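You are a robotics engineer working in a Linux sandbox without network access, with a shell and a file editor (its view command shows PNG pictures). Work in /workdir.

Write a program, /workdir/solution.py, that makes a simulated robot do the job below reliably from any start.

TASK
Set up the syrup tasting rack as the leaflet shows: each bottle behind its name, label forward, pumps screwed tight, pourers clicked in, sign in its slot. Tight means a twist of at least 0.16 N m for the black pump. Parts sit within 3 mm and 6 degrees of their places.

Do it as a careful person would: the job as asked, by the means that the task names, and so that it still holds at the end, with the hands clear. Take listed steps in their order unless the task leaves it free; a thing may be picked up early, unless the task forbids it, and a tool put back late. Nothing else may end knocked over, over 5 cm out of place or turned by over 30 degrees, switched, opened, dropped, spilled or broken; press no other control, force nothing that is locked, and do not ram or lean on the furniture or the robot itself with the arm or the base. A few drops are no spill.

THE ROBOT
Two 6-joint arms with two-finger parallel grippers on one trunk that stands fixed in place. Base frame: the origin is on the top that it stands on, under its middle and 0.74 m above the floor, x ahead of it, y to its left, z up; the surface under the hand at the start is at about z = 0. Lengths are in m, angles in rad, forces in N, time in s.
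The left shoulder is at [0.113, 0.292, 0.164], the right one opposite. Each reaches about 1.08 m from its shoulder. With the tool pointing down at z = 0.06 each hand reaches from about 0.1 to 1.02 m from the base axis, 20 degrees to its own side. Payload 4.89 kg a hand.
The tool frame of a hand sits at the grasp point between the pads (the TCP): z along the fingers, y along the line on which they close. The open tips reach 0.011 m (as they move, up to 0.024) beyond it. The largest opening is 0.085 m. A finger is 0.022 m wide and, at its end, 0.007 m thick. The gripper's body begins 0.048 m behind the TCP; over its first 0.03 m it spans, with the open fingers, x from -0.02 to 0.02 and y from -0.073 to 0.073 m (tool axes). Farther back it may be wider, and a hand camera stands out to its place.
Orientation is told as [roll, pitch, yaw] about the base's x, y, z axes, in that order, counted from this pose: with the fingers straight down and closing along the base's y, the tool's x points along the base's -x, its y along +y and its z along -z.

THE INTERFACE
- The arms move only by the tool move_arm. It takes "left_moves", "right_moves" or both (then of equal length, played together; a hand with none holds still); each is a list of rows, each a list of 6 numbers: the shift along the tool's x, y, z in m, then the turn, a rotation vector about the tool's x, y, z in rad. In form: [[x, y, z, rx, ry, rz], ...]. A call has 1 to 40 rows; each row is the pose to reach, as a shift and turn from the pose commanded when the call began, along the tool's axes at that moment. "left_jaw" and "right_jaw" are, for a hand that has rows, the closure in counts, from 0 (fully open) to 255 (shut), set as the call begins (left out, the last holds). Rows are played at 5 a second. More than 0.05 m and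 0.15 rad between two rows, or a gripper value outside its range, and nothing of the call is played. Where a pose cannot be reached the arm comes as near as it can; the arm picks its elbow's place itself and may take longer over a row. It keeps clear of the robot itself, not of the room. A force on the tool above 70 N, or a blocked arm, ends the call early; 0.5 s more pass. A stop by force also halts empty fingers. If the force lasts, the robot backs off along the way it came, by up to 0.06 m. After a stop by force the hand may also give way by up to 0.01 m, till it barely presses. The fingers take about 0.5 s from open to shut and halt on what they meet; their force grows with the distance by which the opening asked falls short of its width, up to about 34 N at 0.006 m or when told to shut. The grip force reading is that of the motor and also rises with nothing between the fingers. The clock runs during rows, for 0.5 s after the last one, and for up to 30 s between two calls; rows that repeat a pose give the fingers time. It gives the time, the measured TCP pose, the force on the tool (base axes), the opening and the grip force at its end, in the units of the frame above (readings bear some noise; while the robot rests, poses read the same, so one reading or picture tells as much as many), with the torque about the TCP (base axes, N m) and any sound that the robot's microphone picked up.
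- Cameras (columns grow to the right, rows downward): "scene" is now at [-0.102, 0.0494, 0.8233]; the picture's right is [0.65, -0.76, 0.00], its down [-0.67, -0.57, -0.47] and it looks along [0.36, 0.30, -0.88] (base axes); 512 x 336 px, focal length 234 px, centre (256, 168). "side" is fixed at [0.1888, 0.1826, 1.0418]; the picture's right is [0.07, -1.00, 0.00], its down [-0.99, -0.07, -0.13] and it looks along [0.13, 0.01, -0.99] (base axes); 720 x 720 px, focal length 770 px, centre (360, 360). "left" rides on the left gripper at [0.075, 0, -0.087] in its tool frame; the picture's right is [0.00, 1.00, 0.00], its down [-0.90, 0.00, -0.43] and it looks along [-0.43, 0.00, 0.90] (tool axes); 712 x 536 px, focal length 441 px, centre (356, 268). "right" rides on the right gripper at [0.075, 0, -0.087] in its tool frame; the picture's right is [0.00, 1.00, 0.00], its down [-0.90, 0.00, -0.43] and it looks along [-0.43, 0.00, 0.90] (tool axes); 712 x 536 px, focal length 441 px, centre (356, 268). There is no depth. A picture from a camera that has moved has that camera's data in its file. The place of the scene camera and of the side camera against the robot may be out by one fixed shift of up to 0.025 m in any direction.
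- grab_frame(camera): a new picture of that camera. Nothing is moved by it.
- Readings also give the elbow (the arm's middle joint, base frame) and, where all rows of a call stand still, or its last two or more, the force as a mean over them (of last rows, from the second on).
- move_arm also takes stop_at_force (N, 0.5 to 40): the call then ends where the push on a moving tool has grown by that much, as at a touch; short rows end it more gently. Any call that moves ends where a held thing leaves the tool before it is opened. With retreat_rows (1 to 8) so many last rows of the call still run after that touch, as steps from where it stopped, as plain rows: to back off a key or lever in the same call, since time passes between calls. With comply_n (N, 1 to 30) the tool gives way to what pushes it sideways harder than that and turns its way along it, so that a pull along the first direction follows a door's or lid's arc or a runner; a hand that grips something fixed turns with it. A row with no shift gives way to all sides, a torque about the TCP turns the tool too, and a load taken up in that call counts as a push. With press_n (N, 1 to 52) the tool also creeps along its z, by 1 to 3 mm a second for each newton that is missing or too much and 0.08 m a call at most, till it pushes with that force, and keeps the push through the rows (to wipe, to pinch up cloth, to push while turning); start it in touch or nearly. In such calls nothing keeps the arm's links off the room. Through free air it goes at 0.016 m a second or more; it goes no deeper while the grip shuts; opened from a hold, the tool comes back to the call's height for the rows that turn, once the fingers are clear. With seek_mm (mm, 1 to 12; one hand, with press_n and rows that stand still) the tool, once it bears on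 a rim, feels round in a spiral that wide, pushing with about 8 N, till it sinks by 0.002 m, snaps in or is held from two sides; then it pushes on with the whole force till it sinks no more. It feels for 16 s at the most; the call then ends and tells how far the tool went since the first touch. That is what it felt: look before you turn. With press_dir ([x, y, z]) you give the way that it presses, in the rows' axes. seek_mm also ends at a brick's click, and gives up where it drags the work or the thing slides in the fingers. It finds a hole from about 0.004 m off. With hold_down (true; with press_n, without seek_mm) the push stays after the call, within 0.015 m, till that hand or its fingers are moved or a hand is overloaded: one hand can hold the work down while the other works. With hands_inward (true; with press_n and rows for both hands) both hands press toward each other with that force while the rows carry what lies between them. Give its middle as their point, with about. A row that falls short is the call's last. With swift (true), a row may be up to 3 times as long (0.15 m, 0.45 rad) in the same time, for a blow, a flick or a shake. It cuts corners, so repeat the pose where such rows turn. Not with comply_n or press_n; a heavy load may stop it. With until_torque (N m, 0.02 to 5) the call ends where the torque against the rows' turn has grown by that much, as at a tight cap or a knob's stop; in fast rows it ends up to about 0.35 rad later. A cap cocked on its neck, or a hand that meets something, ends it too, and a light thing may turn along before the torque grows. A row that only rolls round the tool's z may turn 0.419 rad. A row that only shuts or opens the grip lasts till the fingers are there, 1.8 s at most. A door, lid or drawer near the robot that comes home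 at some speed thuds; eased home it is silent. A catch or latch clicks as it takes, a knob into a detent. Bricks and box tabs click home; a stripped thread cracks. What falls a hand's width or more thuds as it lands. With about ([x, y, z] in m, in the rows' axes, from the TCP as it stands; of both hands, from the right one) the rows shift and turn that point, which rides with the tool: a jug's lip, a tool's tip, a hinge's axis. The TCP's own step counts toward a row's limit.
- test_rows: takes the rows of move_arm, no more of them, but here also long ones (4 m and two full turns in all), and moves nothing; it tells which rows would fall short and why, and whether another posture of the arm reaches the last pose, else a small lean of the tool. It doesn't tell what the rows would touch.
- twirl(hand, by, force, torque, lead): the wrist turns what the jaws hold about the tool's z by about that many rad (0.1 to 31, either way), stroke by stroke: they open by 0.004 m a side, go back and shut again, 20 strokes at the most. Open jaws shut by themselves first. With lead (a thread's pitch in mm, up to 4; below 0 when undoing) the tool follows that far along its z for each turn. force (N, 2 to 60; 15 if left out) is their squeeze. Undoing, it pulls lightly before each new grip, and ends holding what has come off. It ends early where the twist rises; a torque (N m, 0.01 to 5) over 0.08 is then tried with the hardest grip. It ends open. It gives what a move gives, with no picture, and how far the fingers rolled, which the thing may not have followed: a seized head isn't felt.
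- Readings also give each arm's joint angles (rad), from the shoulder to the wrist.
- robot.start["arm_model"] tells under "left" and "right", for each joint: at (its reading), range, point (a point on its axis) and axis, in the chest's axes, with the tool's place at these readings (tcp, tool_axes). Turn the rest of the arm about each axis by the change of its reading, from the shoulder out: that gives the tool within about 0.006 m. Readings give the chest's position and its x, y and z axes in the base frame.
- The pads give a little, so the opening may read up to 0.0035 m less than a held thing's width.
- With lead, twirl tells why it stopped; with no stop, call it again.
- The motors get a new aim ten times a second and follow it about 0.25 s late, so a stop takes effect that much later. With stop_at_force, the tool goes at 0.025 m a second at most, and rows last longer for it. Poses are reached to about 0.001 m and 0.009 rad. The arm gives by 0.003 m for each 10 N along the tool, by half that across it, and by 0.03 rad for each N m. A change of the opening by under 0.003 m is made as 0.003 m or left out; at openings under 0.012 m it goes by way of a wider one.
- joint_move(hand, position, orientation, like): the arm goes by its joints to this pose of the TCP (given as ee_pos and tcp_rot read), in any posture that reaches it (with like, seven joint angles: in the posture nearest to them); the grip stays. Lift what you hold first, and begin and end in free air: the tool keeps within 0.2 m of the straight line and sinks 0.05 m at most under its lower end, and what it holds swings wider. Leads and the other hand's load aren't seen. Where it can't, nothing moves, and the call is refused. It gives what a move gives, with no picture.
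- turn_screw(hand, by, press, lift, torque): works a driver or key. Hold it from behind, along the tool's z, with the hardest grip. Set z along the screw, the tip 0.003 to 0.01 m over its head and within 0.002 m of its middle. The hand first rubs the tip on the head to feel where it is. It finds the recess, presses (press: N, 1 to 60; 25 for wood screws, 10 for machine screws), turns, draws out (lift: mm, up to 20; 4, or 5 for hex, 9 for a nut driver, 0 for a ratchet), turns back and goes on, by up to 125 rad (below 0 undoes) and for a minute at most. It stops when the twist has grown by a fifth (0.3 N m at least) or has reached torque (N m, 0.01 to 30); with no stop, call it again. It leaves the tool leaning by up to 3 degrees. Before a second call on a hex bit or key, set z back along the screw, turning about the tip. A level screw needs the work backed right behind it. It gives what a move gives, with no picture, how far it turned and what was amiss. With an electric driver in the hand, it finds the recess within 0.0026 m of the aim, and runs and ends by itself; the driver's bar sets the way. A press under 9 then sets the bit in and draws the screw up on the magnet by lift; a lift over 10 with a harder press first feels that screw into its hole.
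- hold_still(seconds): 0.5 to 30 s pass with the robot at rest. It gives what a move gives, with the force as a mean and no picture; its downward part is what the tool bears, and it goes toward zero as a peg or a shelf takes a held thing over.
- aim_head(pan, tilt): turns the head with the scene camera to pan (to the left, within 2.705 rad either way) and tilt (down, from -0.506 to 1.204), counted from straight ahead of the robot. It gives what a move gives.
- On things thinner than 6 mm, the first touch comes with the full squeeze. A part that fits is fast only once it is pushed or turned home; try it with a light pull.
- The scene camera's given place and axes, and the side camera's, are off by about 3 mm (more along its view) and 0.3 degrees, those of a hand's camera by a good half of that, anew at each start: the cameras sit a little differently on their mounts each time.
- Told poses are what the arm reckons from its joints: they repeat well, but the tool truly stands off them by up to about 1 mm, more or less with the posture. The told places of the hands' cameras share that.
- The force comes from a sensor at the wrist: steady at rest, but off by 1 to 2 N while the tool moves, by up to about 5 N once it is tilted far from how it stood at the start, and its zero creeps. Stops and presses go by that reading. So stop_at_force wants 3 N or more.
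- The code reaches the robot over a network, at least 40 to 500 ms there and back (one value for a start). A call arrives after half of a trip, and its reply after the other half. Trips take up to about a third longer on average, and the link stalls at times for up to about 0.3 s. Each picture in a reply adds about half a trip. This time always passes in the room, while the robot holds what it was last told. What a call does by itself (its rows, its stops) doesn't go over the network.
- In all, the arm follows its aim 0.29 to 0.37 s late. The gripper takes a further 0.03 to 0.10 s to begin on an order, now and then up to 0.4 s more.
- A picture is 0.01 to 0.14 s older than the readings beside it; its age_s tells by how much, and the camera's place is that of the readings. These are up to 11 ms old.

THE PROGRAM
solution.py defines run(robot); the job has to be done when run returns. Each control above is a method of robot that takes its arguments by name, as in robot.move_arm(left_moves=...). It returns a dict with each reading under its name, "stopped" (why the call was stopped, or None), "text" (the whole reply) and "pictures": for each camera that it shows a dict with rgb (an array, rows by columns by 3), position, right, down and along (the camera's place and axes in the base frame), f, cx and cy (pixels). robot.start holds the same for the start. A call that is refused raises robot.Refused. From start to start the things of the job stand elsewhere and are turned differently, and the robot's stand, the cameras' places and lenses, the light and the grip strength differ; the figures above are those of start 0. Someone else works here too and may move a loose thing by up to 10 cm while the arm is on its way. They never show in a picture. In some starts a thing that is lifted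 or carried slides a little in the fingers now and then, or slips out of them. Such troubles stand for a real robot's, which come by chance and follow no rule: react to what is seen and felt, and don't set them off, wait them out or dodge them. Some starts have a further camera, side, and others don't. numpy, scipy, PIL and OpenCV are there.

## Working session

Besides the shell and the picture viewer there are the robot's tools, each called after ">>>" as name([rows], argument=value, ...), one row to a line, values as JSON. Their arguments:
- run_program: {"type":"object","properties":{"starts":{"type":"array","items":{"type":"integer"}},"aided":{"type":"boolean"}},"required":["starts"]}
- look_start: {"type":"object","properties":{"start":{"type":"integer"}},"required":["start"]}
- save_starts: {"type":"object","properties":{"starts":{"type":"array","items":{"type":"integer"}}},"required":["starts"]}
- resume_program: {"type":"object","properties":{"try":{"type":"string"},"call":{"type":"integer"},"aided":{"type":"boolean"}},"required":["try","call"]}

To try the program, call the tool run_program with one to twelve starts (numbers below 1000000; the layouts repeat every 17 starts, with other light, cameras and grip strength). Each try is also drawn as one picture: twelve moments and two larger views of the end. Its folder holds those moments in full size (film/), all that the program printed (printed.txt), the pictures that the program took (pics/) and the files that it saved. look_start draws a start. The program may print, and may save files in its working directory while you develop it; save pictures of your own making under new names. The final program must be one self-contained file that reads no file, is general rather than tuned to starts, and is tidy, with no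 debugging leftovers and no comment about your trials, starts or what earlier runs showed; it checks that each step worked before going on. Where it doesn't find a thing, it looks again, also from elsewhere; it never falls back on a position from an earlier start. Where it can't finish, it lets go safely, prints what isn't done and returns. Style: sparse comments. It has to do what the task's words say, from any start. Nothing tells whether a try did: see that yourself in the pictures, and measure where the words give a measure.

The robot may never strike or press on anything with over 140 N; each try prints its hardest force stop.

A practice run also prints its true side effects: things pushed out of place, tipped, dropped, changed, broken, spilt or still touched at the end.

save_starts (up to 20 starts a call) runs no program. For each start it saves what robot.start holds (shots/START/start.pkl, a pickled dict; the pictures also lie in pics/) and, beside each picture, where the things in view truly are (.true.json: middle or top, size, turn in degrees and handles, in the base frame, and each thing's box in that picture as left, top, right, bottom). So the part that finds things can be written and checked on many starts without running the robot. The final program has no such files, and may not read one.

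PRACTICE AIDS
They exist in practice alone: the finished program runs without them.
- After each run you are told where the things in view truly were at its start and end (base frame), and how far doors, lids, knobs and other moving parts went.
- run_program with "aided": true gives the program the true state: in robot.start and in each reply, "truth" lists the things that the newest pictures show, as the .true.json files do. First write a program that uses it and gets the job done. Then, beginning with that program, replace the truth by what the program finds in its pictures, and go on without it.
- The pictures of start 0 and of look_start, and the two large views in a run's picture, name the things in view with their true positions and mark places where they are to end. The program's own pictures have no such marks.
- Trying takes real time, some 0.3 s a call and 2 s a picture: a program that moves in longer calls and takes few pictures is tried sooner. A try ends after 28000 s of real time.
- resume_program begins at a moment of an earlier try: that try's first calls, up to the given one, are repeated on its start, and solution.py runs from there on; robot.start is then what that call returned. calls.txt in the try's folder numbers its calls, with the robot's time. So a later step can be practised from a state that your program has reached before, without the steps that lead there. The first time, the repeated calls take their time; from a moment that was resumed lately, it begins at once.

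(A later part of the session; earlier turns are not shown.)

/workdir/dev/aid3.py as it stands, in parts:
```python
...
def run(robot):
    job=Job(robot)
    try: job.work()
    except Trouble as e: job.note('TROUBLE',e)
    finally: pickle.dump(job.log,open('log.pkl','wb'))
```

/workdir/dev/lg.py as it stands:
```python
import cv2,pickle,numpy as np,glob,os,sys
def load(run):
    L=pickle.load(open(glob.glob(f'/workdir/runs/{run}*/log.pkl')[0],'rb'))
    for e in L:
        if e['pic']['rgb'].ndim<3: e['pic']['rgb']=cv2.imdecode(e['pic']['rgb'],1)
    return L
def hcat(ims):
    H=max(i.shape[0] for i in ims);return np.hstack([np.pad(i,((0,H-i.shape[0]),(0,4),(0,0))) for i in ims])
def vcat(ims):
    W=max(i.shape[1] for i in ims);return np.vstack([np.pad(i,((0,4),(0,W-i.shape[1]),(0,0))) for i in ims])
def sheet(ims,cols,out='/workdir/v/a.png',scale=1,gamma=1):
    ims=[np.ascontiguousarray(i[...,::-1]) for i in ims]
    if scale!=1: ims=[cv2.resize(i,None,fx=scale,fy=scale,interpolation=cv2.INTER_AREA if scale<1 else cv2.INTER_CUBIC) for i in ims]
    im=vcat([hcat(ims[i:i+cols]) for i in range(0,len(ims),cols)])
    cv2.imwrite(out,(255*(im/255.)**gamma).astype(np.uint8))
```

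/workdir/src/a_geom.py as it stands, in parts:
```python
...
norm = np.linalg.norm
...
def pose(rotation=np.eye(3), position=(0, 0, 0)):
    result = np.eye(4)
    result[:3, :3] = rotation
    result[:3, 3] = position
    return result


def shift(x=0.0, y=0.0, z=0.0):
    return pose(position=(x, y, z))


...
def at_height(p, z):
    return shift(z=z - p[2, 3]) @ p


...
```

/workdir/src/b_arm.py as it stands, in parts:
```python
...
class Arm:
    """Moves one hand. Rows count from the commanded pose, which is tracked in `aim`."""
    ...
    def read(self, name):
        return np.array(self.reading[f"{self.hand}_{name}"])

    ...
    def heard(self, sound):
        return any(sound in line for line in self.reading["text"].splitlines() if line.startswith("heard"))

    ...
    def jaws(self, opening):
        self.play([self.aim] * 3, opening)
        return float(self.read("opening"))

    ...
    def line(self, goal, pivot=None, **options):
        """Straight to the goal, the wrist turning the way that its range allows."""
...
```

>>> run_program(starts=[55,64,101,102,103,104,105,106,107,108,109,110], aided=true)

```text
start 55: the program ran to its end; ended at 351 s after 215 calls; force stops 0; side effects: none; picture: runs/016_start55/film.png
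truly, at the start (base frame, m): tasting rack middle [0.179, 0.306, 0.02], turned -141.0 degrees; rose sample bottle middle [0.395, 0.309, 0.056], turned -123.0 degrees; mint sample bottle middle [0.424, 0.195, 0.056], turned -131.0 degrees; mango sample bottle middle [0.348, 0.228, 0.056], turned -152.0 degrees; blueberry sample bottle middle [0.426, 0.394, 0.056], turned -107.0 degrees; caramel sample bottle middle [0.493, 0.142, 0.056], turned -151.0 degrees; tasting sign middle [0.113, 0.044, 0.061], turned -146.0 degrees; black pump middle [0.39, 0.04, 0.084], turned 15.0 degrees; black pump middle [0.324, 0.022, 0.084], turned 15.0 degrees; black pump middle [0.258, 0.005, 0.084], turned 15.0 degrees; steel pourer middle [0.234, 0.202, 0.045], turned -127.0 degrees; steel pourer middle [0.194, 0.149, 0.045], turned -127.0 degrees; pump stand middle [0.321, 0.036, 0.052], turned -75.0 degrees; leaflet middle [0.629, 0.053, 0.133], turned -136.0 degrees; pourer block middle [0.215, 0.175, 0.013], turned -127.0 degrees; sign rest middle [0.113, 0.044, 0.013], turned -146.0 degrees
truly, at the end (base frame, m): tasting rack middle [0.179, 0.306, 0.02], turned -141.0 degrees; rose sample bottle middle [0.318, 0.419, 0.066], turned -141.0 degrees; mint sample bottle middle [0.263, 0.375, 0.066], turned -141.0 degrees; mango sample bottle middle [0.207, 0.329, 0.066], turned -141.0 degrees; blueberry sample bottle middle [0.151, 0.283, 0.066], turned -141.0 degrees; caramel sample bottle middle [0.096, 0.238, 0.066], turned -141.0 degrees; tasting sign middle [0.037, 0.19, 0.065], turned -141.0 degrees; black pump middle [0.309, 0.43, 0.095], turned -141.0 degrees; black pump middle [0.198, 0.34, 0.095], turned -141.0 degrees; black pump middle [0.087, 0.249, 0.095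], turned -140.0 degrees; steel pourer middle [0.262, 0.376, 0.142], turned -141.0 degrees; steel pourer middle [0.15, 0.284, 0.142], turned -141.0 degrees; sign rest middle [0.113, 0.044, 0.013], turned -146.0 degrees; pourer block middle [0.215, 0.175, 0.013], turned -127.0 degrees; pump stand middle [0.321, 0.036, 0.052], turned -75.0 degrees
 97.9    held mint over [0.  1.1 9.2] yaw -0.0 tilt 0 0.3
210.4    held black pump over [ 1.9  0.4 -5.3] yaw -0.1 tilt 4 0.1
216.4 seat black pump 0 0 dz -5.8 None [-0.9 -0.2 -0.5] [ 0.02 -0.13 -0.01]
288.6 push True 4 0.1611 0.1596 [ 0.5  1.  14.8] 0.0151
324.8 push True 4 0.1614 0.1597 [-0.9 -3.6 17.1] 0.0143

start 64: the program ran to its end; ended at 428 s after 233 calls; force stops 0; side effects: none; picture: runs/016_start64/film.png
truly, at the start (base frame, m): tasting rack middle [0.234, 0.283, 0.02], turned -130.0 degrees; rose sample bottle middle [0.408, 0.288, 0.056], turned -130.0 degrees; mint sample bottle middle [0.448, 0.124, 0.056], turned -138.0 degrees; mango sample bottle middle [0.372, 0.215, 0.056], turned -129.0 degrees; blueberry sample bottle middle [0.516, 0.377, 0.056], turned -121.0 degrees; caramel sample bottle middle [0.543, 0.229, 0.056], turned 6.0 degrees; tasting sign middle [0.16, 0.008, 0.061], turned -117.0 degrees; black pump middle [0.377, 0.058, 0.084], turned 55.0 degrees; black pump middle [0.338, 0.002, 0.084], turned 55.0 degrees; black pump middle [0.299, -0.054, 0.084], turned 55.0 degrees; steel pourer middle [0.272, 0.149, 0.045], turned -151.0 degrees; steel pourer middle [0.215, 0.116, 0.045], turned -151.0 degrees; pump stand middle [0.327, 0.01, 0.052], turned -35.0 degrees; pourer block middle [0.244, 0.131, 0.013], turned -151.0 degrees; sign rest middle [0.16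, 0.008, 0.013], turned -117.0 degrees; leaflet middle [0.72, 0.087, 0.133], turned -137.0 degrees
truly, at the end (base frame, m): tasting rack middle [0.234, 0.283, 0.02], turned -130.0 degrees; rose sample bottle middle [0.349, 0.421, 0.066], turned -130.0 degrees; mint sample bottle middle [0.303, 0.365, 0.066], turned -130.0 degrees; mango sample bottle middle [0.257, 0.311, 0.066], turned -130.0 degrees; blueberry sample bottle middle [0.211, 0.255, 0.066], turned -130.0 degrees; caramel sample bottle middle [0.165, 0.2, 0.066], turned -130.0 degrees; tasting sign middle [0.116, 0.143, 0.065], turned -130.0 degrees; black pump middle [0.338, 0.43, 0.095], turned -130.0 degrees; black pump middle [0.246, 0.32, 0.095], turned -130.0 degrees; black pump middle [0.154, 0.21, 0.095], turned -130.0 degrees; steel pourer middle [0.301, 0.366, 0.142], turned -130.0 degrees; steel pourer middle [0.21, 0.256, 0.142], turned -130.0 degrees; pourer block middle [0.244, 0.131, 0.013], turned -151.0 degrees; sign rest middle [0.16, 0.008, 0.013], turned -117.0 degrees; pump stand middle [0.327, 0.01, 0.052], turned -35.0 degrees
 56.8 seat mint 0 0 dz 27.0 stopped in row 4 (right hand): the force [ 0.   0.2 -2.5] [-0.08  0.1   0.  ]
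355.7 push True 4 0.1618 0.1598 [-0.6 -1.9 15.4] 0.0149
398.1 push True 4 0.1613 0.1596 [-2.6 -1.4 17. ] 0.0145

start 101: the program ran to its end; ended at 426 s after 250 calls; force stops 0; side effects: none; picture: runs/016_start101/film.png
truly, at the start (base frame, m): tasting rack middle [0.19, 0.221, 0.02], turned -124.0 degrees; rose sample bottle middle [0.438, 0.268, 0.056], turned -149.0 degrees; mint sample bottle middle [0.49, 0.142, 0.056], turned -152.0 degrees; mango sample bottle middle [0.379, 0.223, 0.056], turned -46.0 degrees; blueberry sample bottle middle [0.492, 0.384, 0.056], turned -109.0 degrees; caramel sample bottle middle [0.557, 0.208, 0.056], turned -132.0 degrees; tasting sign middle [0.162, -0.016, 0.061], turned -148.0 degrees; black pump middle [0.399, 0.017, 0.084], turned 44.0 degrees; black pump middle [0.35, -0.03, 0.084], turned 44.0 degrees; black pump middle [0.301, -0.078, 0.084], turned 44.0 degrees; steel pourer middle [0.295, 0.141, 0.045], turned -133.0 degrees; steel pourer middle [0.25, 0.093, 0.045], turned -133.0 degrees; pump stand middle [0.34, -0.02, 0.052], turned -46.0 degrees; leaflet middle [0.62, -0.031, 0.133], turned -135.0 degrees; pourer block middle [0.274, 0.116, 0.013], turned -133.0 degrees; sign rest middle [0.162, -0.016, 0.013], turned -148.0 degrees
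truly, at the end (base frame, m): tasting rack middle [0.19, 0.221, 0.02], turned -124.0 degrees; rose sample bottle middle [0.289, 0.371, 0.066], turned -124.0 degrees; mint sample bottle middle [0.25, 0.311, 0.066], turned -124.0 degrees; mango sample bottle middle [0.21, 0.251, 0.066], turned -124.0 degrees; blueberry sample bottle middle [0.17, 0.192, 0.066], turned -124.0 degrees; caramel sample bottle middle [0.13, 0.132, 0.066], turned -124.0 degrees; tasting sign middle [0.089, 0.069, 0.065], turned -124.0 degrees; black pump middle [0.277, 0.379, 0.095], turned -125.0 degrees; black pump middle [0.198, 0.259, 0.095], turned -124.0 degrees; black pump middle [0.118, 0.139, 0.095], turned -124.0 degrees; steel pourer middle [0.249, 0.312, 0.142], turned -123.0 degrees; steel pourer middle [0.169, 0.193, 0.143], turned -124.0 degrees; sign rest middle [0.161, -0.015, 0.013], turned -148.0 degrees; pourer block middle [0.274, 0.118, 0.013], turned -132.0 degrees; pump stand middle [0.34, -0.02, 0.052], turned -46.0 degrees
240.0    held black pump over [-3.  -0.2  0.6] yaw 0.1 tilt 0 0.1
245.9 seat black pump 0 0 dz 8.3 stopped in row 17 (right hand): the forc [-0.1  0.3  1. ] [-0.01 -0.03  0.  ]
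252.9 seat black pump 1.3 0 dz 8.0 stopped in row 17 (right hand): the forc [-0.6  0.   1.1] [-0.04 -0.03 -0.01]
260.0 seat black pump -1.3 0 dz 8.0 stopped in row 17 (right hand): the forc [-0.3  0.2  1.4] [ 0.   -0.04  0.01]
267.1 seat black pump 2.6 0 dz 8.2 stopped in row 17 (right hand): the forc [-0.5 -0.2  0.6] [ 0.05 -0.05  0.01]
274.1 seat black pump -2.6 0 dz 8.3 stopped in row 17 (right hand): the forc [0.1 0.2 1.2] [-0.06  0.02  0.02]
354.9 push True 4 0.1611 0.1592 [ 0.5 -1.5 15.9] 0.0144
398.6 push False 9 0.1609 0.1588 [-4.5 -5.  39.6] 0.0186

start 102: the program ran to its end; ended at 489 s after 256 calls; force stops 0; side effects: none; picture: runs/016_start102/film.png
truly, at the start (base frame, m): tasting rack middle [0.226, 0.233, 0.02], turned -101.0 degrees; rose sample bottle middle [0.357, 0.316, 0.056], turned -80.0 degrees; mint sample bottle middle [0.477, 0.304, 0.056], turned -97.0 degrees; mango sample bottle middle [0.358, 0.238, 0.056], turned -81.0 degrees; blueberry sample bottle middle [0.365, 0.443, 0.056], turned -67.0 degrees; caramel sample bottle middle [0.454, 0.414, 0.056], turned -100.0 degrees; tasting sign middle [0.275, -0.076, 0.061], turned -108.0 degrees; black pump middle [0.518, 0.203, 0.084], turned 77.0 degrees; black pump middle [0.503, 0.137, 0.084], turned 77.0 degrees; black pump middle [0.488, 0.07, 0.084], turned 77.0 degrees; steel pourer middle [0.358, 0.151, 0.045], turned -73.0 degrees; steel pourer middle [0.377, 0.087, 0.045], turned -73.0 degrees; pourer block middle [0.369, 0.119, 0.013], turned -73.0 degrees; pump stand middle [0.489, 0.14, 0.052], turned -13.0 degrees; sign rest middle [0.275, -0.076, 0.013], turned -108.0 degrees; leaflet middle [0.698, 0.268, 0.133], turned -88.0 degrees
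truly, at the end (base frame, m): tasting rack middle [0.226, 0.233, 0.02], turned -101.0 degrees; rose sample bottle middle [0.259, 0.411, 0.066], turned -101.0 degrees; mint sample bottle middle [0.247, 0.339, 0.066], turned -101.0 degrees; mango sample bottle middle [0.232, 0.269, 0.066], turned -101.0 degrees; blueberry sample bottle middle [0.219, 0.198, 0.066], turned -101.0 degrees; caramel sample bottle middle [0.206, 0.127, 0.066], turned -101.0 degrees; tasting sign middle [0.193, 0.054, 0.065], turned -101.0 degrees; black pump middle [0.245, 0.414, 0.095], turned -101.0 degrees; black pump middle [0.218, 0.272, 0.095], turned -101.0 degrees; black pump middle [0.192, 0.13, 0.095], turned -101.0 degrees; steel pourer middle [0.245, 0.339, 0.142], turned -100.0 degrees; steel pourer middle [0.218, 0.198, 0.142], turned -101.0 degrees; sign rest middle [0.275, -0.076, 0.013], turned -108.0 degrees; pourer block middle [0.369, 0.12, 0.013], turned -73.0 degrees; pump stand middle [0.489, 0.14, 0.052], turned -13.0 degrees
 84.7 seat rose 0 0 dz 26.7 stopped in row 4 (right hand): the force [ 0.5 -0.5 -2.9] [ 0.11  0.14 -0.01]
397.6 push True 4 0.1615 0.1597 [-0.1 -3.8 16.9] 0.0148
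442.0 push True 4 0.1614 0.1598 [ 0.2 -2.5 18.3] 0.0145
477.8 seat tasting sign 0 0 dz 30.0 stopped in row 3 (right hand): the force [ 0.1 -0.7  1.3] [0.14 0.   0.  ]
481.9 seat tasting sign 1.3 0 dz 30.3 stopped in row 3 (right hand): the force [ 0.  -0.8  1.1] [ 0.15 -0.03 -0.02]

start 103: the program ran to its end; ended at 356 s after 223 calls; force stops 0; side effects: none; picture: runs/016_start103/film.png
truly, at the start (base frame, m): tasting rack middle [0.211, 0.255, 0.02], turned -135.0 degrees; rose sample bottle middle [0.409, 0.263, 0.056], turned -91.0 degrees; mint sample bottle middle [0.442, 0.114, 0.056], turned -51.0 degrees; mango sample bottle middle [0.338, 0.209, 0.056], turned -126.0 degrees; blueberry sample bottle middle [0.456, 0.36, 0.056], turned -112.0 degrees; caramel sample bottle middle [0.497, 0.229, 0.056], turned -161.0 degrees; tasting sign middle [0.141, -0.005, 0.061], turned -144.0 degrees; black pump middle [0.309, -0.007, 0.084], turned 43.0 degrees; black pump middle [0.258, -0.053, 0.084], turned 43.0 degrees; black pump middle [0.208, -0.099, 0.084], turned 43.0 degrees; steel pourer middle [0.282, 0.137, 0.045], turned -143.0 degrees; steel pourer middle [0.23, 0.098, 0.045], turned -143.0 degrees; leaflet middle [0.652, 0.078, 0.133], turned -143.0 degrees; pump stand middle [0.249, -0.042, 0.052], turned -47.0 degrees; pourer block middle [0.257, 0.116, 0.013], turned -143.0 degrees; sign rest middle [0.141, -0.005, 0.013], turned -144.0 degrees
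truly, at the end (base frame, m): tasting rack middle [0.211, 0.255, 0.02], turned -135.0 degrees; rose sample bottle middle [0.338, 0.382, 0.066], turned -135.0 degrees; mint sample bottle middle [0.287, 0.331, 0.066], turned -135.0 degrees; mango sample bottle middle [0.236, 0.28, 0.066], turned -135.0 degrees; blueberry sample bottle middle [0.187, 0.23, 0.066], turned -135.0 degrees; caramel sample bottle middle [0.134, 0.178, 0.066], turned -135.0 degrees; tasting sign middle [0.082, 0.126, 0.065], turned -135.0 degrees; black pump middle [0.328, 0.392, 0.095], turned -136.0 degrees; black pump middle [0.226, 0.29, 0.095], turned -135.0 degrees; black pump middle [0.124, 0.189, 0.095], turned -136.0 degrees; steel pourer middle [0.286, 0.332, 0.142], turned -135.0 degrees; steel pourer middle [0.186, 0.231, 0.142], turned -135.0 degrees; sign rest middle [0.142, -0.006, 0.013], turned -144.0 degrees; pourer block middle [0.256, 0.116, 0.013], turned -143.0 degrees; pump stand middle [0.249, -0.042, 0.052], turned -47.0 degrees
 94.9 seat rose 0 0 dz 25.9 stopped in row 4 (right hand): the force [-0.1 -0.1 -3.7] [0.12 0.13 0.  ]
 98.4 seat rose 1.3 0 dz 26.6 stopped in row 4 (right hand): the force [ 0.7  0.3 -2.8] [ 0.06  0.03 -0.01]
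101.8 seat rose -1.3 0 dz 26.1 stopped in row 4 (right hand): the force [-0.4  0.  -2.9] [ 0.03  0.07 -0.01]
293.1 push True 4 0.162 0.1602 [-0.3 -1.7 15.8] 0.0152
329.2 push True 4 0.1629 0.1606 [ 0.8 -0.5 15. ] 0.0145

start 104: the program ran to its end; ended at 374 s after 219 calls; force stops 0; side effects: none; picture: runs/016_start104/film.png
truly, at the start (base frame, m): tasting rack middle [0.211, 0.207, 0.02], turned -136.0 degrees; rose sample bottle middle [0.413, 0.25, 0.056], turned -127.0 degrees; mint sample bottle middle [0.463, 0.146, 0.056], turned -122.0 degrees; mango sample bottle middle [0.377, 0.183, 0.056], turned -127.0 degrees; blueberry sample bottle middle [0.464, 0.372, 0.056], turned -88.0 degrees; caramel sample bottle middle [0.522, 0.08, 0.056], turned -141.0 degrees; tasting sign middle [0.169, 0.01, 0.061], turned -134.0 degrees; black pump middle [0.387, 0.045, 0.084], turned 32.0 degrees; black pump middle [0.329, 0.008, 0.084], turned 32.0 degrees; black pump middle [0.272, -0.028, 0.084], turned 32.0 degrees; steel pourer middle [0.277, 0.15, 0.045], turned -128.0 degrees; steel pourer middle [0.236, 0.098, 0.045], turned -128.0 degrees; leaflet middle [0.664, 0.015, 0.133], turned -135.0 degrees; pump stand middle [0.322, 0.02, 0.052], turned -58.0 degrees; pourer block middle [0.258, 0.124, 0.013], turned -128.0 degrees
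truly, at the end (base frame, m): tasting rack middle [0.211, 0.207, 0.02], turned -136.0 degrees; rose sample bottle middle [0.339, 0.332, 0.066], turned -135.0 degrees; mint sample bottle middle [0.288, 0.283, 0.066], turned -136.0 degrees; mango sample bottle middle [0.237, 0.232, 0.066], turned -136.0 degrees; blueberry sample bottle middle [0.185, 0.183, 0.066], turned -136.0 degrees; caramel sample bottle middle [0.134, 0.132, 0.066], turned -136.0 degrees; tasting sign middle [0.079, 0.08, 0.065], turned -136.0 degrees; black pump middle [0.33, 0.343, 0.095], turned -137.0 degrees; black pump middle [0.227, 0.243, 0.095], turned -136.0 degrees; black pump middle [0.124, 0.142, 0.095], turned -136.0 degrees; steel pourer middle [0.288, 0.284, 0.143], turned -136.0 degrees; steel pourer middle [0.184, 0.184, 0.142], turned -136.0 degrees; sign rest middle [0.169, 0.01, 0.013], turned -134.0 degrees; pourer block middle [0.258, 0.124, 0.013], turned -128.0 degrees; pump stand middle [0.322, 0.02, 0.052], turned -58.0 degrees
187.9 seat black pump 0 0 dz -4.4 None [-1.4  0.4  3.8] [ 0.1   0.1  -0.01]
263.3 plan steel pourer -90 3.0
305.7 push False 9 0.1611 0.16 [ 1.8 -1.8 31.3] 0.0194
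345.2 push True 4 0.1611 0.1596 [-0.1 -2.6 19.5] 0.0148

start 105: the program ran to its end; ended at 394 s after 214 calls; force stops 0; side effects: none; picture: runs/016_start105/film.png
truly, at the start (base frame, m): tasting rack middle [0.2, 0.259, 0.02], turned -132.0 degrees; rose sample bottle middle [0.42, 0.262, 0.056], turned -152.0 degrees; mint sample bottle middle [0.475, 0.137, 0.056], turned 107.0 degrees; mango sample bottle middle [0.347, 0.225, 0.056], turned -130.0 degrees; blueberry sample bottle middle [0.471, 0.347, 0.056], turned -141.0 degrees; caramel sample bottle middle [0.561, 0.268, 0.056], turned -138.0 degrees; tasting sign middle [0.171, 0.009, 0.061], turned -148.0 degrees; black pump middle [0.413, 0.061, 0.084], turned 42.0 degrees; black pump middle [0.362, 0.016, 0.084], turned 42.0 degrees; black pump middle [0.311, -0.029, 0.084], turned 42.0 degrees; steel pourer middle [0.28, 0.14, 0.045], turned -131.0 degrees; steel pourer middle [0.237, 0.091, 0.045], turned -131.0 degrees; pump stand middle [0.353, 0.027, 0.052], turned -48.0 degrees; leaflet middle [0.614, 0.005, 0.133], turned -143.0 degrees; pourer block middle [0.26, 0.115, 0.013], turned -131.0 degrees; sign rest middle [0.171, 0.009, 0.013], turned -148.0 degrees
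truly, at the end (base frame, m): tasting rack middle [0.2, 0.259, 0.02], turned -132.0 degrees; rose sample bottle middle [0.32, 0.393, 0.066], turned -132.0 degrees; mint sample bottle middle [0.273, 0.34, 0.066], turned -132.0 degrees; mango sample bottle middle [0.224, 0.286, 0.066], turned -132.0 degrees; blueberry sample bottle middle [0.176, 0.232, 0.066], turned -132.0 degrees; caramel sample bottle middle [0.129, 0.178, 0.066], turned -132.0 degrees; tasting sign middle [0.078, 0.123, 0.065], turned -132.0 degrees; black pump middle [0.309, 0.403, 0.095], turned -132.0 degrees; black pump middle [0.214, 0.295, 0.095], turned -131.0 degrees; black pump middle [0.118, 0.188, 0.095], turned -132.0 degrees; steel pourer middle [0.272, 0.341, 0.142], turned -132.0 degrees; steel pourer middle [0.175, 0.233, 0.142], turned -133.0 degrees; sign rest middle [0.171, 0.009, 0.013], turned -148.0 degrees; pourer block middle [0.26, 0.115, 0.013], turned -131.0 degrees; pump stand middle [0.353, 0.027, 0.052], turned -48.0 degrees
 52.8    held mint over [ 0.7 -0.2  7.8] yaw -0.1 tilt 0 0.2
232.8    held black pump over [ 0.5 -0.  -2.1] yaw 0.7 tilt 2 0.2
272.2    held black pump over [ 1.5 -0.1  1.4] yaw 0.1 tilt 2 0.3
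320.9 push True 4 0.1609 0.1589 [-0.5 -1.4 16.8] 0.0151
363.4 push True 4 0.1612 0.1591 [ 0.1 -1.9 17.9] 0.0151

start 106: the program ran to its end; ended at 345 s after 214 calls; force stops 0; side effects: none; picture: runs/016_start106/film.png
truly, at the start (base frame, m): tasting rack middle [0.179, 0.306, 0.02], turned -141.0 degrees; rose sample bottle middle [0.395, 0.309, 0.056], turned -123.0 degrees; mint sample bottle middle [0.424, 0.195, 0.056], turned -131.0 degrees; mango sample bottle middle [0.348, 0.228, 0.056], turned -152.0 degrees; blueberry sample bottle middle [0.426, 0.394, 0.056], turned -107.0 degrees; caramel sample bottle middle [0.493, 0.142, 0.056], turned -151.0 degrees; tasting sign middle [0.113, 0.044, 0.061], turned -146.0 degrees; black pump middle [0.39, 0.04, 0.084], turned 15.0 degrees; black pump middle [0.324, 0.022, 0.084], turned 15.0 degrees; black pump middle [0.258, 0.005, 0.084], turned 15.0 degrees; steel pourer middle [0.234, 0.202, 0.045], turned -127.0 degrees; steel pourer middle [0.194, 0.149, 0.045], turned -127.0 degrees; leaflet middle [0.629, 0.053, 0.133], turned -136.0 degrees; pump stand middle [0.321, 0.036, 0.052], turned -75.0 degrees; pourer block middle [0.215, 0.175, 0.013], turned -127.0 degrees
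truly, at the end (base frame, m): tasting rack middle [0.179, 0.306, 0.02], turned -141.0 degrees; rose sample bottle middle [0.319, 0.42, 0.066], turned -141.0 degrees; mint sample bottle middle [0.263, 0.374, 0.066], turned -141.0 degrees; mango sample bottle middle [0.207, 0.328, 0.066], turned -141.0 degrees; blueberry sample bottle middle [0.151, 0.283, 0.066], turned -141.0 degrees; caramel sample bottle middle [0.095, 0.238, 0.066], turned -141.0 degrees; tasting sign middle [0.037, 0.19, 0.065], turned -141.0 degrees; black pump middle [0.31, 0.431, 0.095], turned -141.0 degrees; black pump middle [0.198, 0.339, 0.095], turned -141.0 degrees; black pump middle [0.086, 0.249, 0.095], turned -141.0 degrees; steel pourer middle [0.262, 0.375, 0.142], turned -142.0 degrees; steel pourer middle [0.15, 0.285, 0.142], turned -142.0 degrees; sign rest middle [0.113, 0.044, 0.013], turned -146.0 degrees; pourer block middle [0.215, 0.175, 0.013], turned -127.0 degrees; pump stand middle [0.321, 0.036, 0.052], turned -75.0 degrees
283.5 push True 4 0.162 0.1608 [-2.2 -2.5 16.5] 0.0131
318.8 push True 4 0.1619 0.1602 [-0.5 -2.1 17.2] 0.0147

start 107: the program ran to its end; ended at 354 s after 221 calls; force stops 0; side effects: none; picture: runs/016_start107/film.png
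truly, at the start (base frame, m): tasting rack middle [0.194, 0.216, 0.02], turned -131.0 degrees; rose sample bottle middle [0.371, 0.194, 0.056], turned 142.0 degrees; mint sample bottle middle [0.412, 0.082, 0.056], turned -141.0 degrees; mango sample bottle middle [0.28, 0.152, 0.056], turned -145.0 degrees; blueberry sample bottle middle [0.436, 0.313, 0.056], turned -141.0 degrees; caramel sample bottle middle [0.468, 0.155, 0.056], turned -157.0 degrees; tasting sign middle [0.117, -0.061, 0.061], turned -126.0 degrees; black pump middle [0.34, 0.026, 0.084], turned 45.0 degrees; black pump middle [0.292, -0.022, 0.084], turned 45.0 degrees; black pump middle [0.244, -0.07, 0.084], turned 45.0 degrees; steel pourer middle [0.229, 0.078, 0.045], turned -135.0 degrees; steel pourer middle [0.182, 0.032, 0.045], turned -135.0 degrees; leaflet middle [0.561, -0.017, 0.133], turned -136.0 degrees; pump stand middle [0.282, -0.012, 0.052], turned -45.0 degrees; pourer block middle [0.207, 0.054, 0.013], turned -135.0 degrees
truly, at the end (base frame, m): tasting rack middle [0.194, 0.216, 0.02], turned -131.0 degrees; rose sample bottle middle [0.313, 0.353, 0.066], turned -131.0 degrees; mint sample bottle middle [0.265, 0.298, 0.066], turned -131.0 degrees; mango sample bottle middle [0.218, 0.244, 0.066], turned -131.0 degrees; blueberry sample bottle middle [0.171, 0.189, 0.066], turned -131.0 degrees; caramel sample bottle middle [0.124, 0.135, 0.066], turned -131.0 degrees; tasting sign middle [0.074, 0.078, 0.065], turned -131.0 degrees; black pump middle [0.302, 0.362, 0.095], turned -131.0 degrees; black pump middle [0.207, 0.253, 0.095], turned -131.0 degrees; black pump middle [0.113, 0.144, 0.095], turned -131.0 degrees; steel pourer middle [0.264, 0.299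, 0.143], turned -131.0 degrees; steel pourer middle [0.17, 0.19, 0.142], turned -131.0 degrees; pourer block middle [0.207, 0.054, 0.013], turned -135.0 degrees; sign rest middle [0.117, -0.061, 0.013], turned -126.0 degrees; pump stand middle [0.282, -0.012, 0.052], turned -45.0 degrees
292.1 push False 9 0.1612 0.1602 [-1.6 -5.8 37.5] 0.0148
328.0 push True 4 0.1612 0.1594 [ 1.1 -2.5 18.2] 0.0144
330.4 plan tasting sign 180 -19.2

start 108: the program ran to its end; ended at 375 s after 242 calls; force stops 0; side effects: none; picture: runs/016_start108/film.png
truly, at the start (base frame, m): tasting rack middle [0.192, 0.228, 0.02], turned -122.0 degrees; rose sample bottle middle [0.415, 0.255, 0.056], turned -126.0 degrees; mint sample bottle middle [0.446, 0.13, 0.056], turned -162.0 degrees; mango sample bottle middle [0.361, 0.188, 0.056], turned -138.0 degrees; blueberry sample bottle middle [0.509, 0.357, 0.056], turned -150.0 degrees; caramel sample bottle middle [0.517, 0.246, 0.056], turned -132.0 degrees; tasting sign middle [0.174, 0.001, 0.061], turned -135.0 degrees; black pump middle [0.382, -0.008, 0.084], turned 36.0 degrees; black pump middle [0.327, -0.048, 0.084], turned 36.0 degrees; black pump middle [0.271, -0.088, 0.084], turned 36.0 degrees; steel pourer middle [0.297, 0.128, 0.045], turned -129.0 degrees; steel pourer middle [0.256, 0.077, 0.045], turned -129.0 degrees; pump stand middle [0.318, -0.037, 0.052], turned -54.0 degrees; leaflet middle [0.621, -0.001, 0.133], turned -135.0 degrees; pourer block middle [0.278, 0.101, 0.013], turned -129.0 degrees; sign rest middle [0.174, 0.001, 0.013], turned -135.0 degrees
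truly, at the end (base frame, m): tasting rack middle [0.192, 0.228, 0.02], turned -122.0 degrees; rose sample bottle middle [0.288, 0.381, 0.066], turned -122.0 degrees; mint sample bottle middle [0.249, 0.32, 0.066], turned -122.0 degrees; mango sample bottle middle [0.211, 0.259, 0.066], turned -123.0 degrees; blueberry sample bottle middle [0.173, 0.197, 0.066], turned -122.0 degrees; caramel sample bottle middle [0.135, 0.137, 0.066], turned -122.0 degrees; tasting sign middle [0.095, 0.074, 0.065], turned -122.0 degrees; black pump middle [0.276, 0.388, 0.095], turned -122.0 degrees; black pump middle [0.199, 0.267, 0.095], turned -122.0 degrees; black pump middle [0.123, 0.145, 0.095], turned -122.0 degrees; steel pourer middle [0.248, 0.321, 0.142], turned -122.0 degrees; steel pourer middle [0.172, 0.198, 0.142], turned -121.0 degrees; sign rest middle [0.174, 0.001, 0.013], turned -135.0 degrees; pourer block middle [0.278, 0.102, 0.013], turned -129.0 degrees; pump stand middle [0.318, -0.037, 0.052], turned -54.0 degrees
 42.2 LOST lift mint stopped in row 4 (right hand): the held thing left the tool; the commanded pose is now the measured one [0.446 0.13  0.158] 0.0 []
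 47.1 {'centre': [0.446, 0.131, 0.056], 'yaw': -162.0, 'tilt': 0}
238.8    held black pump over [ 1.6  0.  -6.5] yaw 0.1 tilt 3 0.3
244.6 seat black pump 0 0 dz -5.5 None [-0.7  0.   0. ] [0.   0.05 0.02]
314.8 push True 4 0.1612 0.1594 [ 0.4  0.2 14.3] 0.0149
350.1 push True 4 0.1613 0.1595 [-2.8 -3.5 18.4] 0.0149

start 109: the program ran to its end; ended at 415 s after 216 calls; force stops 0; side effects: none; picture: runs/016_start109/film.png
truly, at the start (base frame, m): tasting rack middle [0.197, 0.287, 0.02], turned -130.0 degrees; rose sample bottle middle [0.389, 0.277, 0.056], turned -137.0 degrees; mint sample bottle middle [0.452, 0.197, 0.056], turned -139.0 degrees; mango sample bottle middle [0.304, 0.242, 0.056], turned -126.0 degrees; blueberry sample bottle middle [0.444, 0.36, 0.056], turned -140.0 degrees; caramel sample bottle middle [0.513, 0.288, 0.056], turned -129.0 degrees; tasting sign middle [0.182, 0.002, 0.061], turned -149.0 degrees; black pump middle [0.371, 0.134, 0.084], turned 83.0 degrees; black pump middle [0.362, 0.066, 0.084], turned 83.0 degrees; black pump middle [0.354, -0.001, 0.084], turned 83.0 degrees; steel pourer middle [0.245, 0.188, 0.045], turned -139.0 degrees; steel pourer middle [0.196, 0.144, 0.045], turned -139.0 degrees; leaflet middle [0.621, 0.054, 0.133], turned -135.0 degrees; pump stand middle [0.348, 0.068, 0.052], turned -7.0 degrees; pourer block middle [0.222, 0.165, 0.013], turned -139.0 degrees; sign rest middle [0.182, 0.002, 0.013], turned -149.0 degrees
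truly, at the end (base frame, m): tasting rack middle [0.197, 0.287, 0.02], turned -130.0 degrees; rose sample bottle middle [0.313, 0.425, 0.066], turned -130.0 degrees; mint sample bottle middle [0.266, 0.37, 0.066], turned -130.0 degrees; mango sample bottle middle [0.22, 0.315, 0.066], turned -130.0 degrees; blueberry sample bottle middle [0.173, 0.26, 0.066], turned -130.0 degrees; caramel sample bottle middle [0.128, 0.205, 0.066], turned -130.0 degrees; tasting sign middle [0.08, 0.147, 0.065], turned -130.0 degrees; black pump middle [0.302, 0.434, 0.095], turned -130.0 degrees; black pump middle [0.209, 0.324, 0.095], turned -130.0 degrees; black pump middle [0.117, 0.214, 0.095], turned -130.0 degrees; steel pourer middle [0.265, 0.371, 0.142], turned -130.0 degrees; steel pourer middle [0.172, 0.262, 0.143], turned -130.0 degrees; pourer block middle [0.222, 0.165, 0.013], turned -139.0 degrees; sign rest middle [0.182, 0.002, 0.013], turned -149.0 degrees; pump stand middle [0.348, 0.068, 0.052], turned -7.0 degrees
329.4 push True 5 0.1618 0.1602 [ 0.3 -2.1 18.2] 0.0154
380.9 push False 9 0.1622 0.1597 [ 1.6 -3.9 35.1] 0.0198

start 110: the program ran to its end; ended at 372 s after 249 calls; force stops 0; side effects: none; picture: runs/016_start110/film.png
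truly, at the start (base frame, m): tasting rack middle [0.18, 0.242, 0.02], turned -133.0 degrees; rose sample bottle middle [0.397, 0.294, 0.056], turned -136.0 degrees; mint sample bottle middle [0.451, 0.168, 0.056], turned -134.0 degrees; mango sample bottle middle [0.364, 0.224, 0.056], turned -127.0 degrees; blueberry sample bottle middle [0.463, 0.418, 0.056], turned -152.0 degrees; caramel sample bottle middle [0.483, 0.271, 0.056], turned 92.0 degrees; tasting sign middle [0.135, 0.022, 0.061], turned -111.0 degrees; black pump middle [0.4, 0.094, 0.084], turned 45.0 degrees; black pump middle [0.351, 0.046, 0.084], turned 45.0 degrees; black pump middle [0.303, -0.002, 0.084], turned 45.0 degrees; steel pourer middle [0.253, 0.19, 0.045], turned -126.0 degrees; steel pourer middle [0.214, 0.137, 0.045], turned -126.0 degrees; pump stand middle [0.341, 0.056, 0.052], turned -45.0 degrees; leaflet middle [0.621, 0.1, 0.133], turned -133.0 degrees; pourer block middle [0.235, 0.162, 0.013], turned -126.0 degrees; sign rest middle [0.135, 0.022, 0.013], turned -111.0 degrees
truly, at the end (base frame, m): tasting rack middle [0.18, 0.242, 0.02], turned -133.0 degrees; rose sample bottle middle [0.303, 0.373, 0.066], turned -134.0 degrees; mint sample bottle middle [0.254, 0.321, 0.066], turned -133.0 degrees; mango sample bottle middle [0.205, 0.268, 0.066], turned -133.0 degrees; blueberry sample bottle middle [0.155, 0.217, 0.066], turned -133.0 degrees; caramel sample bottle middle [0.107, 0.163, 0.066], turned -133.0 degrees; tasting sign middle [0.055, 0.109, 0.065], turned -133.0 degrees; black pump middle [0.293, 0.383, 0.095], turned -134.0 degrees; black pump middle [0.195, 0.278, 0.095], turned -133.0 degrees; black pump middle [0.096, 0.173, 0.095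], turned -133.0 degrees; steel pourer middle [0.253, 0.322, 0.142], turned -133.0 degrees; steel pourer middle [0.154, 0.217, 0.143], turned -133.0 degrees; sign rest middle [0.136, 0.022, 0.013], turned -111.0 degrees; pourer block middle [0.235, 0.162, 0.013], turned -126.0 degrees; pump stand middle [0.341, 0.056, 0.052], turned -45.0 degrees
140.1 LOST lift blueberry stopped in row 4 (right hand): the held thing left the tool; the commanded pose is now the measured one [0.463 0.415 0.158] 0.0 []
144.8 {'centre': [0.464, 0.418, 0.056], 'yaw': -152.0, 'tilt': 0}
310.1 push True 4 0.1617 0.1599 [ 1.5 -0.7 15.4] 0.0144
347.5 push False 9 0.1617 0.1592 [-0.1 -3.2 37.5] 0.0237
350.6 plan tasting sign 180 -8.1
361.1    held tasting sign gripped [-1.6 -0.4 -5. ] yaw -0.1 tilt 0 0.3
```

```bash
cd /workdir
python3 - <<'E'
exec(open('/workdir/dev/lg.py').read())
import json
for d in sorted(glob.glob('runs/01[3-6]_*')):
    s=int(d.split('start')[1]);L=pickle.load(open(d+'/log.pkl','rb'))
    T0={}
    for f in glob.glob(f'shots/{s%17}/**/*.true.json',recursive=True):
        j=json.load(open(f)); j=j if isinstance(j,list) else j.get('things',j)
        for t in j: T0.setdefault(t['name'],[]).append(t['centre'])
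    out=set()
    for e in L:
        if e['tag']!='survey': continue
        for t in e['truth']:
            if t['name'] in T0 and min(np.linalg.norm(np.subtract(t['centre'],c)) for c in T0[t['name']])>.003: out.add((t['name'],tuple(t['centre'])))
    if out: print(d,out)
E
awk '$2>278 && $2<296' runs/016_start107/calls.txt | tr '\n' ';'
```

```text
165 279.0 s move_arm;166 280.9 s move_arm;167 282.5 s move_arm;168 283.4 s move_arm;169 284.3 s move_arm;170 285.2 s move_arm;171 286.1 s move_arm;172 286.9 s move_arm;173 287.9 s move_arm;174 289.4 s move_arm;175 290.3 s move_arm;176 291.2 s move_arm;177 292.1 s move_arm;178 294.2 s move_arm;179 295.6 s move_arm;
```

```bash
cd /workdir && cat > dev/p1.py <<'E'

def run(robot):
    arm=Arm(robot,'right',robot.start)
    def say(t): print(t,arm.pose()[:3,3].round(4),arm.read('contact_force'),arm.read('torque'),arm.read('opening'),arm.heard('snap'),[l for l in arm.reading['text'].splitlines() if l.startswith('heard')])
    def tr():
        g=robot.grab_frame(camera='right')
        print([(t['name'][:6],t['centre'],t['yaw'],t['tilt'],t['foot_top_z']) for t in g['truth'] if abs(t['centre'][0]-.265)<.01 and t['centre'][1]>.28])
    say('start');tr();top=arm.aim
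    for dx,dy in((0,0),(0,0),(1,0),(-1,0),(0,1),(0,-1)):
        arm.line(top@shift(dx/1000,dy/1000))
        arm.line(shift(z=-0.016)@arm.aim,step=0.004,stop_at_force=4);say('touch')
        for i in range(4):
            arm.line(shift(z=-0.004)@arm.aim);say(i)
            if arm.heard('snap'): tr();return
    tr()
E
cat src/a_geom.py src/b_arm.py dev/p1.py > solution.py
```

```text
(no output)
```

>>> resume_program(try="runs/016_start107", call=166, aided=true)

```text
start 107: the program ran to its end; ended at 318 s after 38 calls; force stops 0; side effects: syrup pourer0 is still touched; picture: runs/017_start107/film.png
truly, at the start (base frame, m): tasting rack middle [0.194, 0.216, 0.02], turned -131.0 degrees; rose sample bottle middle [0.371, 0.194, 0.056], turned 142.0 degrees; mint sample bottle middle [0.412, 0.082, 0.056], turned -141.0 degrees; mango sample bottle middle [0.28, 0.152, 0.056], turned -145.0 degrees; blueberry sample bottle middle [0.436, 0.313, 0.056], turned -141.0 degrees; caramel sample bottle middle [0.468, 0.155, 0.056], turned -157.0 degrees; tasting sign middle [0.117, -0.061, 0.061], turned -126.0 degrees; black pump middle [0.34, 0.026, 0.084], turned 45.0 degrees; black pump middle [0.292, -0.022, 0.084], turned 45.0 degrees; black pump middle [0.244, -0.07, 0.084], turned 45.0 degrees; steel pourer middle [0.229, 0.078, 0.045], turned -135.0 degrees; steel pourer middle [0.182, 0.032, 0.045], turned -135.0 degrees; leaflet middle [0.561, -0.017, 0.133], turned -136.0 degrees; pump stand middle [0.282, -0.012, 0.052], turned -45.0 degrees; pourer block middle [0.207, 0.054, 0.013], turned -135.0 degrees
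truly, at the end (base frame, m): tasting rack middle [0.194, 0.216, 0.02], turned -131.0 degrees; rose sample bottle middle [0.313, 0.353, 0.066], turned -131.0 degrees; mint sample bottle middle [0.266, 0.298, 0.066], turned -131.0 degrees; mango sample bottle middle [0.218, 0.243, 0.066], turned -131.0 degrees; blueberry sample bottle middle [0.171, 0.189, 0.066], turned -131.0 degrees; caramel sample bottle middle [0.124, 0.135, 0.066], turned -131.0 degrees; tasting sign middle [0.117, -0.061, 0.061], turned -126.0 degrees; black pump middle [0.302, 0.362, 0.095], turned -131.0 degrees; black pump middle [0.207, 0.253, 0.095], turned -131.0 degrees; black pump middle [0.113, 0.144, 0.095], turned -131.0 degrees; steel pourer middle [0.264, 0.299, 0.143], turned -131.0 degrees; steel pourer middle [0.182, 0.032, 0.045], turned -135.0 degrees; pourer block middle [0.207, 0.054, 0.013], turned -135.0 degrees; pump stand middle [0.282, -0.012, 0.052], turned -45.0 degrees; sign rest middle [0.117, -0.061, 0.013], turned -126.0 degrees; leaflet middle [0.561, -0.017, 0.133], turned -136.0 degrees
[0.264, 0.299, 0.143], -131.0, 0, [0.105, 0.181])]
touch [0.2652 0.297  0.161 ] [-0.2 -0.1  0.6] [-0.03 -0.01  0.02] 0.0144 False []
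0 [0.265  0.2967 0.1608] [0.3 0.6 7.2] [ 0.01 -0.02  0.01] 0.0148 False []
1 [0.2651 0.2971 0.1603] [ 0.1 -0.1 15.2] [-0.06  0.02  0.  ] 0.0152 False []
2 [0.2653 0.2974 0.1594] [ 0.  -2.5 22. ] [-0.12  0.11  0.03] 0.0196 False []
3 [0.265  0.2971 0.1601] [-0.7 -3.9 29.1] [-0.1   0.05  0.01] 0.0152 False []
touch [0.2653 0.2973 0.1619] [0.4 0.5 2.8] [-0.01  0.03 -0.02] 0.0107 False []
0 [0.2652 0.2972 0.1616] [0.6 0.6 9.2] [-0.01  0.01 -0.02] 0.0107 False []
1 [0.2657 0.2975 0.1615] [-0.6 -2.4 17.5] [-0.14  0.11  0.  ] 0.0111 False []
2 [0.2657 0.2974 0.1615] [-0.4 -2.5 25.3] [-0.15  0.14 -0.01] 0.0111 False []
3 [0.2658 0.2976 0.1614] [-0.8 -3.8 31.1] [-0.19  0.15 -0.01] 0.0115 False []
touch [0.2655 0.2963 0.1621] [0.1 1.  2.7] [ 0.12  0.05 -0.01] 0.0107 False []
0 [0.2657 0.2967 0.1618] [-1.1  2.3 10. ] [0.08 0.04 0.01] 0.0107 False []
1 [0.2656 0.2968 0.1616] [-1.9  1.3 16. ] [0.04 0.04 0.  ] 0.0107 False []
2 [0.2659 0.297  0.1613] [-2.2 -0.1 24. ] [-0.01  0.09  0.  ] 0.0111 False []
3 [0.266  0.2972 0.1612] [-2.8 -1.7 32. ] [-0.11  0.17  0.  ] 0.0115 False []
touch [0.2653 0.2965 0.1622] [0.5 1.5 3.1] [-0.02  0.01  0.  ] 0.0107 False []
0 [0.2655 0.2967 0.1618] [ 1.2  1.9 10.2] [ 0.02  0.01 -0.01] 0.0111 False []
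1 [0.2655 0.2968 0.1617] [ 0.1  0.3 16.6] [-0.03 -0.01 -0.03] 0.0111 False []
2 [0.2656 0.2967 0.1611] [-0.5 -1.6 24.6] [-0.07  0.06 -0.01] 0.0111 False []
3 [0.2657 0.2969 0.161 ] [-1.1 -3.1 32.4] [-0.17  0.1   0.  ] 0.0115 False []
touch [0.2642 0.2962 0.162 ] [0.6 0.4 0.3] [-0.01  0.06  0.01] 0.0144 False []
0 [0.2645 0.2968 0.1611] [0.2 0.3 6.1] [ 0.03 -0.01  0.  ] 0.0144 False []
1 [0.2646 0.2969 0.1607] [ 0.8  0.9 12.7] [ 0.05 -0.05  0.  ] 0.0148 False []
2 [0.2647 0.2973 0.1615] [ 0.8  0.3 21.4] [ 0.03 -0.03 -0.01] 0.0111 False []
3 [0.2648 0.2973 0.1613] [ 0.5 -0.2 28.1] [-0.08 -0.01 -0.02] 0.0115 False []
touch [0.2645 0.2973 0.162 ] [0.5 1.3 2.7] [0.01 0.02 0.  ] 0.0107 False []
0 [0.2649 0.2976 0.1617] [-1.4  1.3  8.5] [0.06 0.03 0.  ] 0.0107 False []
1 [0.2649 0.2975 0.1615] [-1.3  1.3 16.1] [0.1  0.02 0.  ] 0.0111 False []
2 [0.2653 0.2977 0.1613] [-2.   0.  23.9] [ 0.06  0.01 -0.03] 0.0118 False []
3 [0.2655 0.298  0.1611] [-2.5 -1.5 31.9] [-0.05  0.1  -0.03] 0.0126 False []
[('mint s', [0.266, 0.298, 0.066], -131.0, 0, [0.01, 0.122]), ('steel ', [0.264, 0.299, 0.143], -131.0, 0, [0.105, 0.181])]
```

```bash
cd /workdir && cat > dev/p1.py <<'E'

def run(robot):
    arm=Arm(robot,'right',robot.start)
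    def say(t): print(t,arm.pose()[:3,3].round(4),arm.read('contact_force'),arm.read('torque'),arm.read('opening'),[l for l in arm.reading['text'].splitlines() if l.startswith('heard')])
    def tr():
        g=robot.grab_frame(camera='right')
        print([(t['name'][:6],t['centre'],t['yaw'],t['tilt'],t['foot_top_z']) for t in g['truth'] if abs(t['centre'][0]-.265)<.01 and t['centre'][1]>.28])
    tr();top=arm.aim
    arm.jaws(0.044);tr();arm.line(at_height(top,0.148));tr();arm.jaws(0);say('grip');tr();g=arm.aim
    for dx,dy in((0,0),(1,0),(-1,0),(0,1),(0,-1),(2,0),(-2,0),(0,2),(0,-2)):
        arm.line(shift(z=0.003)@g@shift(dx/1000,dy/1000));say((dx,dy))
        arm.line(shift(z=-0.006)@arm.aim,step=0.004,stop_at_force=4)
        arm.line(shift(z=-0.011)@arm.aim,step=0.003);say('push')
        if arm.heard('snap'): tr();return
    tr()
E
cat src/a_geom.py src/b_arm.py dev/p1.py > solution.py
```

```text
(no output)
```

>>> resume_program(try="runs/016_start107", call=166, aided=true)

```text
start 107: the program ran to its end; ended at 319 s after 35 calls; force stops 0; side effects: syrup pourer0 is still touched; picture: runs/018_start107/film.png
truly, at the start (base frame, m): tasting rack middle [0.194, 0.216, 0.02], turned -131.0 degrees; rose sample bottle middle [0.371, 0.194, 0.056], turned 142.0 degrees; mint sample bottle middle [0.412, 0.082, 0.056], turned -141.0 degrees; mango sample bottle middle [0.28, 0.152, 0.056], turned -145.0 degrees; blueberry sample bottle middle [0.436, 0.313, 0.056], turned -141.0 degrees; caramel sample bottle middle [0.468, 0.155, 0.056], turned -157.0 degrees; tasting sign middle [0.117, -0.061, 0.061], turned -126.0 degrees; black pump middle [0.34, 0.026, 0.084], turned 45.0 degrees; black pump middle [0.292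, -0.022, 0.084], turned 45.0 degrees; black pump middle [0.244, -0.07, 0.084], turned 45.0 degrees; steel pourer middle [0.229, 0.078, 0.045], turned -135.0 degrees; steel pourer middle [0.182, 0.032, 0.045], turned -135.0 degrees; leaflet middle [0.561, -0.017, 0.133], turned -136.0 degrees; pump stand middle [0.282, -0.012, 0.052], turned -45.0 degrees; pourer block middle [0.207, 0.054, 0.013], turned -135.0 degrees
truly, at the end (base frame, m): tasting rack middle [0.194, 0.216, 0.02], turned -131.0 degrees; rose sample bottle middle [0.313, 0.353, 0.066], turned -131.0 degrees; mint sample bottle middle [0.265, 0.299, 0.066], turned -131.0 degrees; mango sample bottle middle [0.218, 0.244, 0.066], turned -131.0 degrees; blueberry sample bottle middle [0.171, 0.189, 0.066], turned -131.0 degrees; caramel sample bottle middle [0.124, 0.135, 0.066], turned -131.0 degrees; tasting sign middle [0.117, -0.061, 0.061], turned -126.0 degrees; black pump middle [0.302, 0.362, 0.095], turned -131.0 degrees; black pump middle [0.207, 0.253, 0.095], turned -131.0 degrees; black pump middle [0.113, 0.144, 0.095], turned -131.0 degrees; steel pourer middle [0.264, 0.3, 0.143], turned -131.0 degrees; steel pourer middle [0.182, 0.032, 0.045], turned -135.0 degrees; pourer block middle [0.207, 0.054, 0.013], turned -135.0 degrees; pump stand middle [0.282, -0.012, 0.052], turned -45.0 degrees; sign rest middle [0.117, -0.061, 0.013], turned -126.0 degrees; leaflet middle [0.561, -0.017, 0.133], turned -136.0 degrees
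[('mint s', [0.265, 0.298, 0.066], -131.0, 0, [0.01, 0.122]), ('steel ', [0.264, 0.299, 0.143], -131.0, 0, [0.105, 0.181])]
[('mint s', [0.265, 0.298, 0.066], -131.0, 0, [0.01, 0.122]), ('steel ', [0.264, 0.299, 0.143], -131.0, 0, [0.105, 0.181])]
[('mint s', [0.265, 0.298, 0.066], -131.0, 0, [0.01, 0.122]), ('steel ', [0.264, 0.299, 0.143], -131.0, 0, [0.105, 0.181])]
grip [0.2653 0.2968 0.1479] [0.3 0.2 1.2] [-0.03  0.03  0.01] 0.0281 []
[('mint s', [0.265, 0.298, 0.066], -131.0, 0, [0.01, 0.122]), ('steel ', [0.264, 0.299, 0.143], -131.0, 0, [0.105, 0.181])]
(0, 0) [0.2651 0.2967 0.1496] [-0.1  0.3 -3. ] [-0.05 -0.01  0.  ] 0.0281 []
push [0.2651 0.297  0.1465] [-0.1 -1.5 18.4] [-0.11  0.1   0.02] 0.0281 []
(1, 0) [0.2655 0.2958 0.1492] [-0.6  0.6 -3.8] [0.07 0.05 0.02] 0.0281 []
push [0.2648 0.2965 0.1438] [-4.1 -3.  19.2] [-0.11  0.14  0.02] 0.0281 []
(-1, 0) [0.264  0.2971 0.1493] [ 0.4  0.  -3.4] [0.02 0.05 0.  ] 0.0281 []
push [0.2646 0.2972 0.1435] [-1.6 -4.7 15.5] [-0.05  0.07 -0.02] 0.0281 []
(0, 1) [0.2647 0.2961 0.1507] [-0.4  0.6 -3.9] [ 0.05 -0.07 -0.01] 0.0281 []
push [0.2648 0.2963 0.1433] [-1.5 -3.5 13.7] [-0.13  0.07  0.01] 0.0281 []
(0, -1) [0.2657 0.2975 0.151 ] [ 0.  -0.1 -3.4] [0.01 0.02 0.  ] 0.0281 []
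push [0.266  0.2976 0.1433] [-2.  -4.6 15.3] [-0.09  0.06  0.  ] 0.0281 []
(2, 0) [0.2668 0.2958 0.1504] [-0.8  0.7 -3.9] [ 0.07  0.13 -0.02] 0.0281 []
push [0.2659 0.2966 0.1436] [-4.8 -1.  16.9] [-0.11  0.18 -0.01] 0.0281 []
(-2, 0) [0.2641 0.2981 0.1504] [ 0.5 -0.8 -3.8] [ 0.   -0.16 -0.03] 0.0281 []
push [0.2641 0.298  0.143 ] [ 0.1 -5.5 15.4] [-0.21  0.04  0.04] 0.0281 []
(0, 2) [0.2642 0.2959 0.1511] [ 0.9  0.9 -2.8] [ 0.13 -0.01  0.  ] 0.0281 []
push [0.2644 0.2961 0.1432] [ 1.  -0.3 15. ] [-0.07  0.07  0.01] 0.0281 []
(0, -2) [0.2655 0.298  0.1509] [-0.2 -0.2 -3.5] [ 0.02 -0.03 -0.02] 0.0281 []
push [0.2657 0.2982 0.1434] [-1.8 -4.3 15.4] [-0.14  0.09  0.03] 0.0281 []
[('mint s', [0.265, 0.299, 0.066], -131.0, 0, [0.01, 0.122]), ('steel ', [0.264, 0.3, 0.143], -131.0, 0, [0.105, 0.181])]
```

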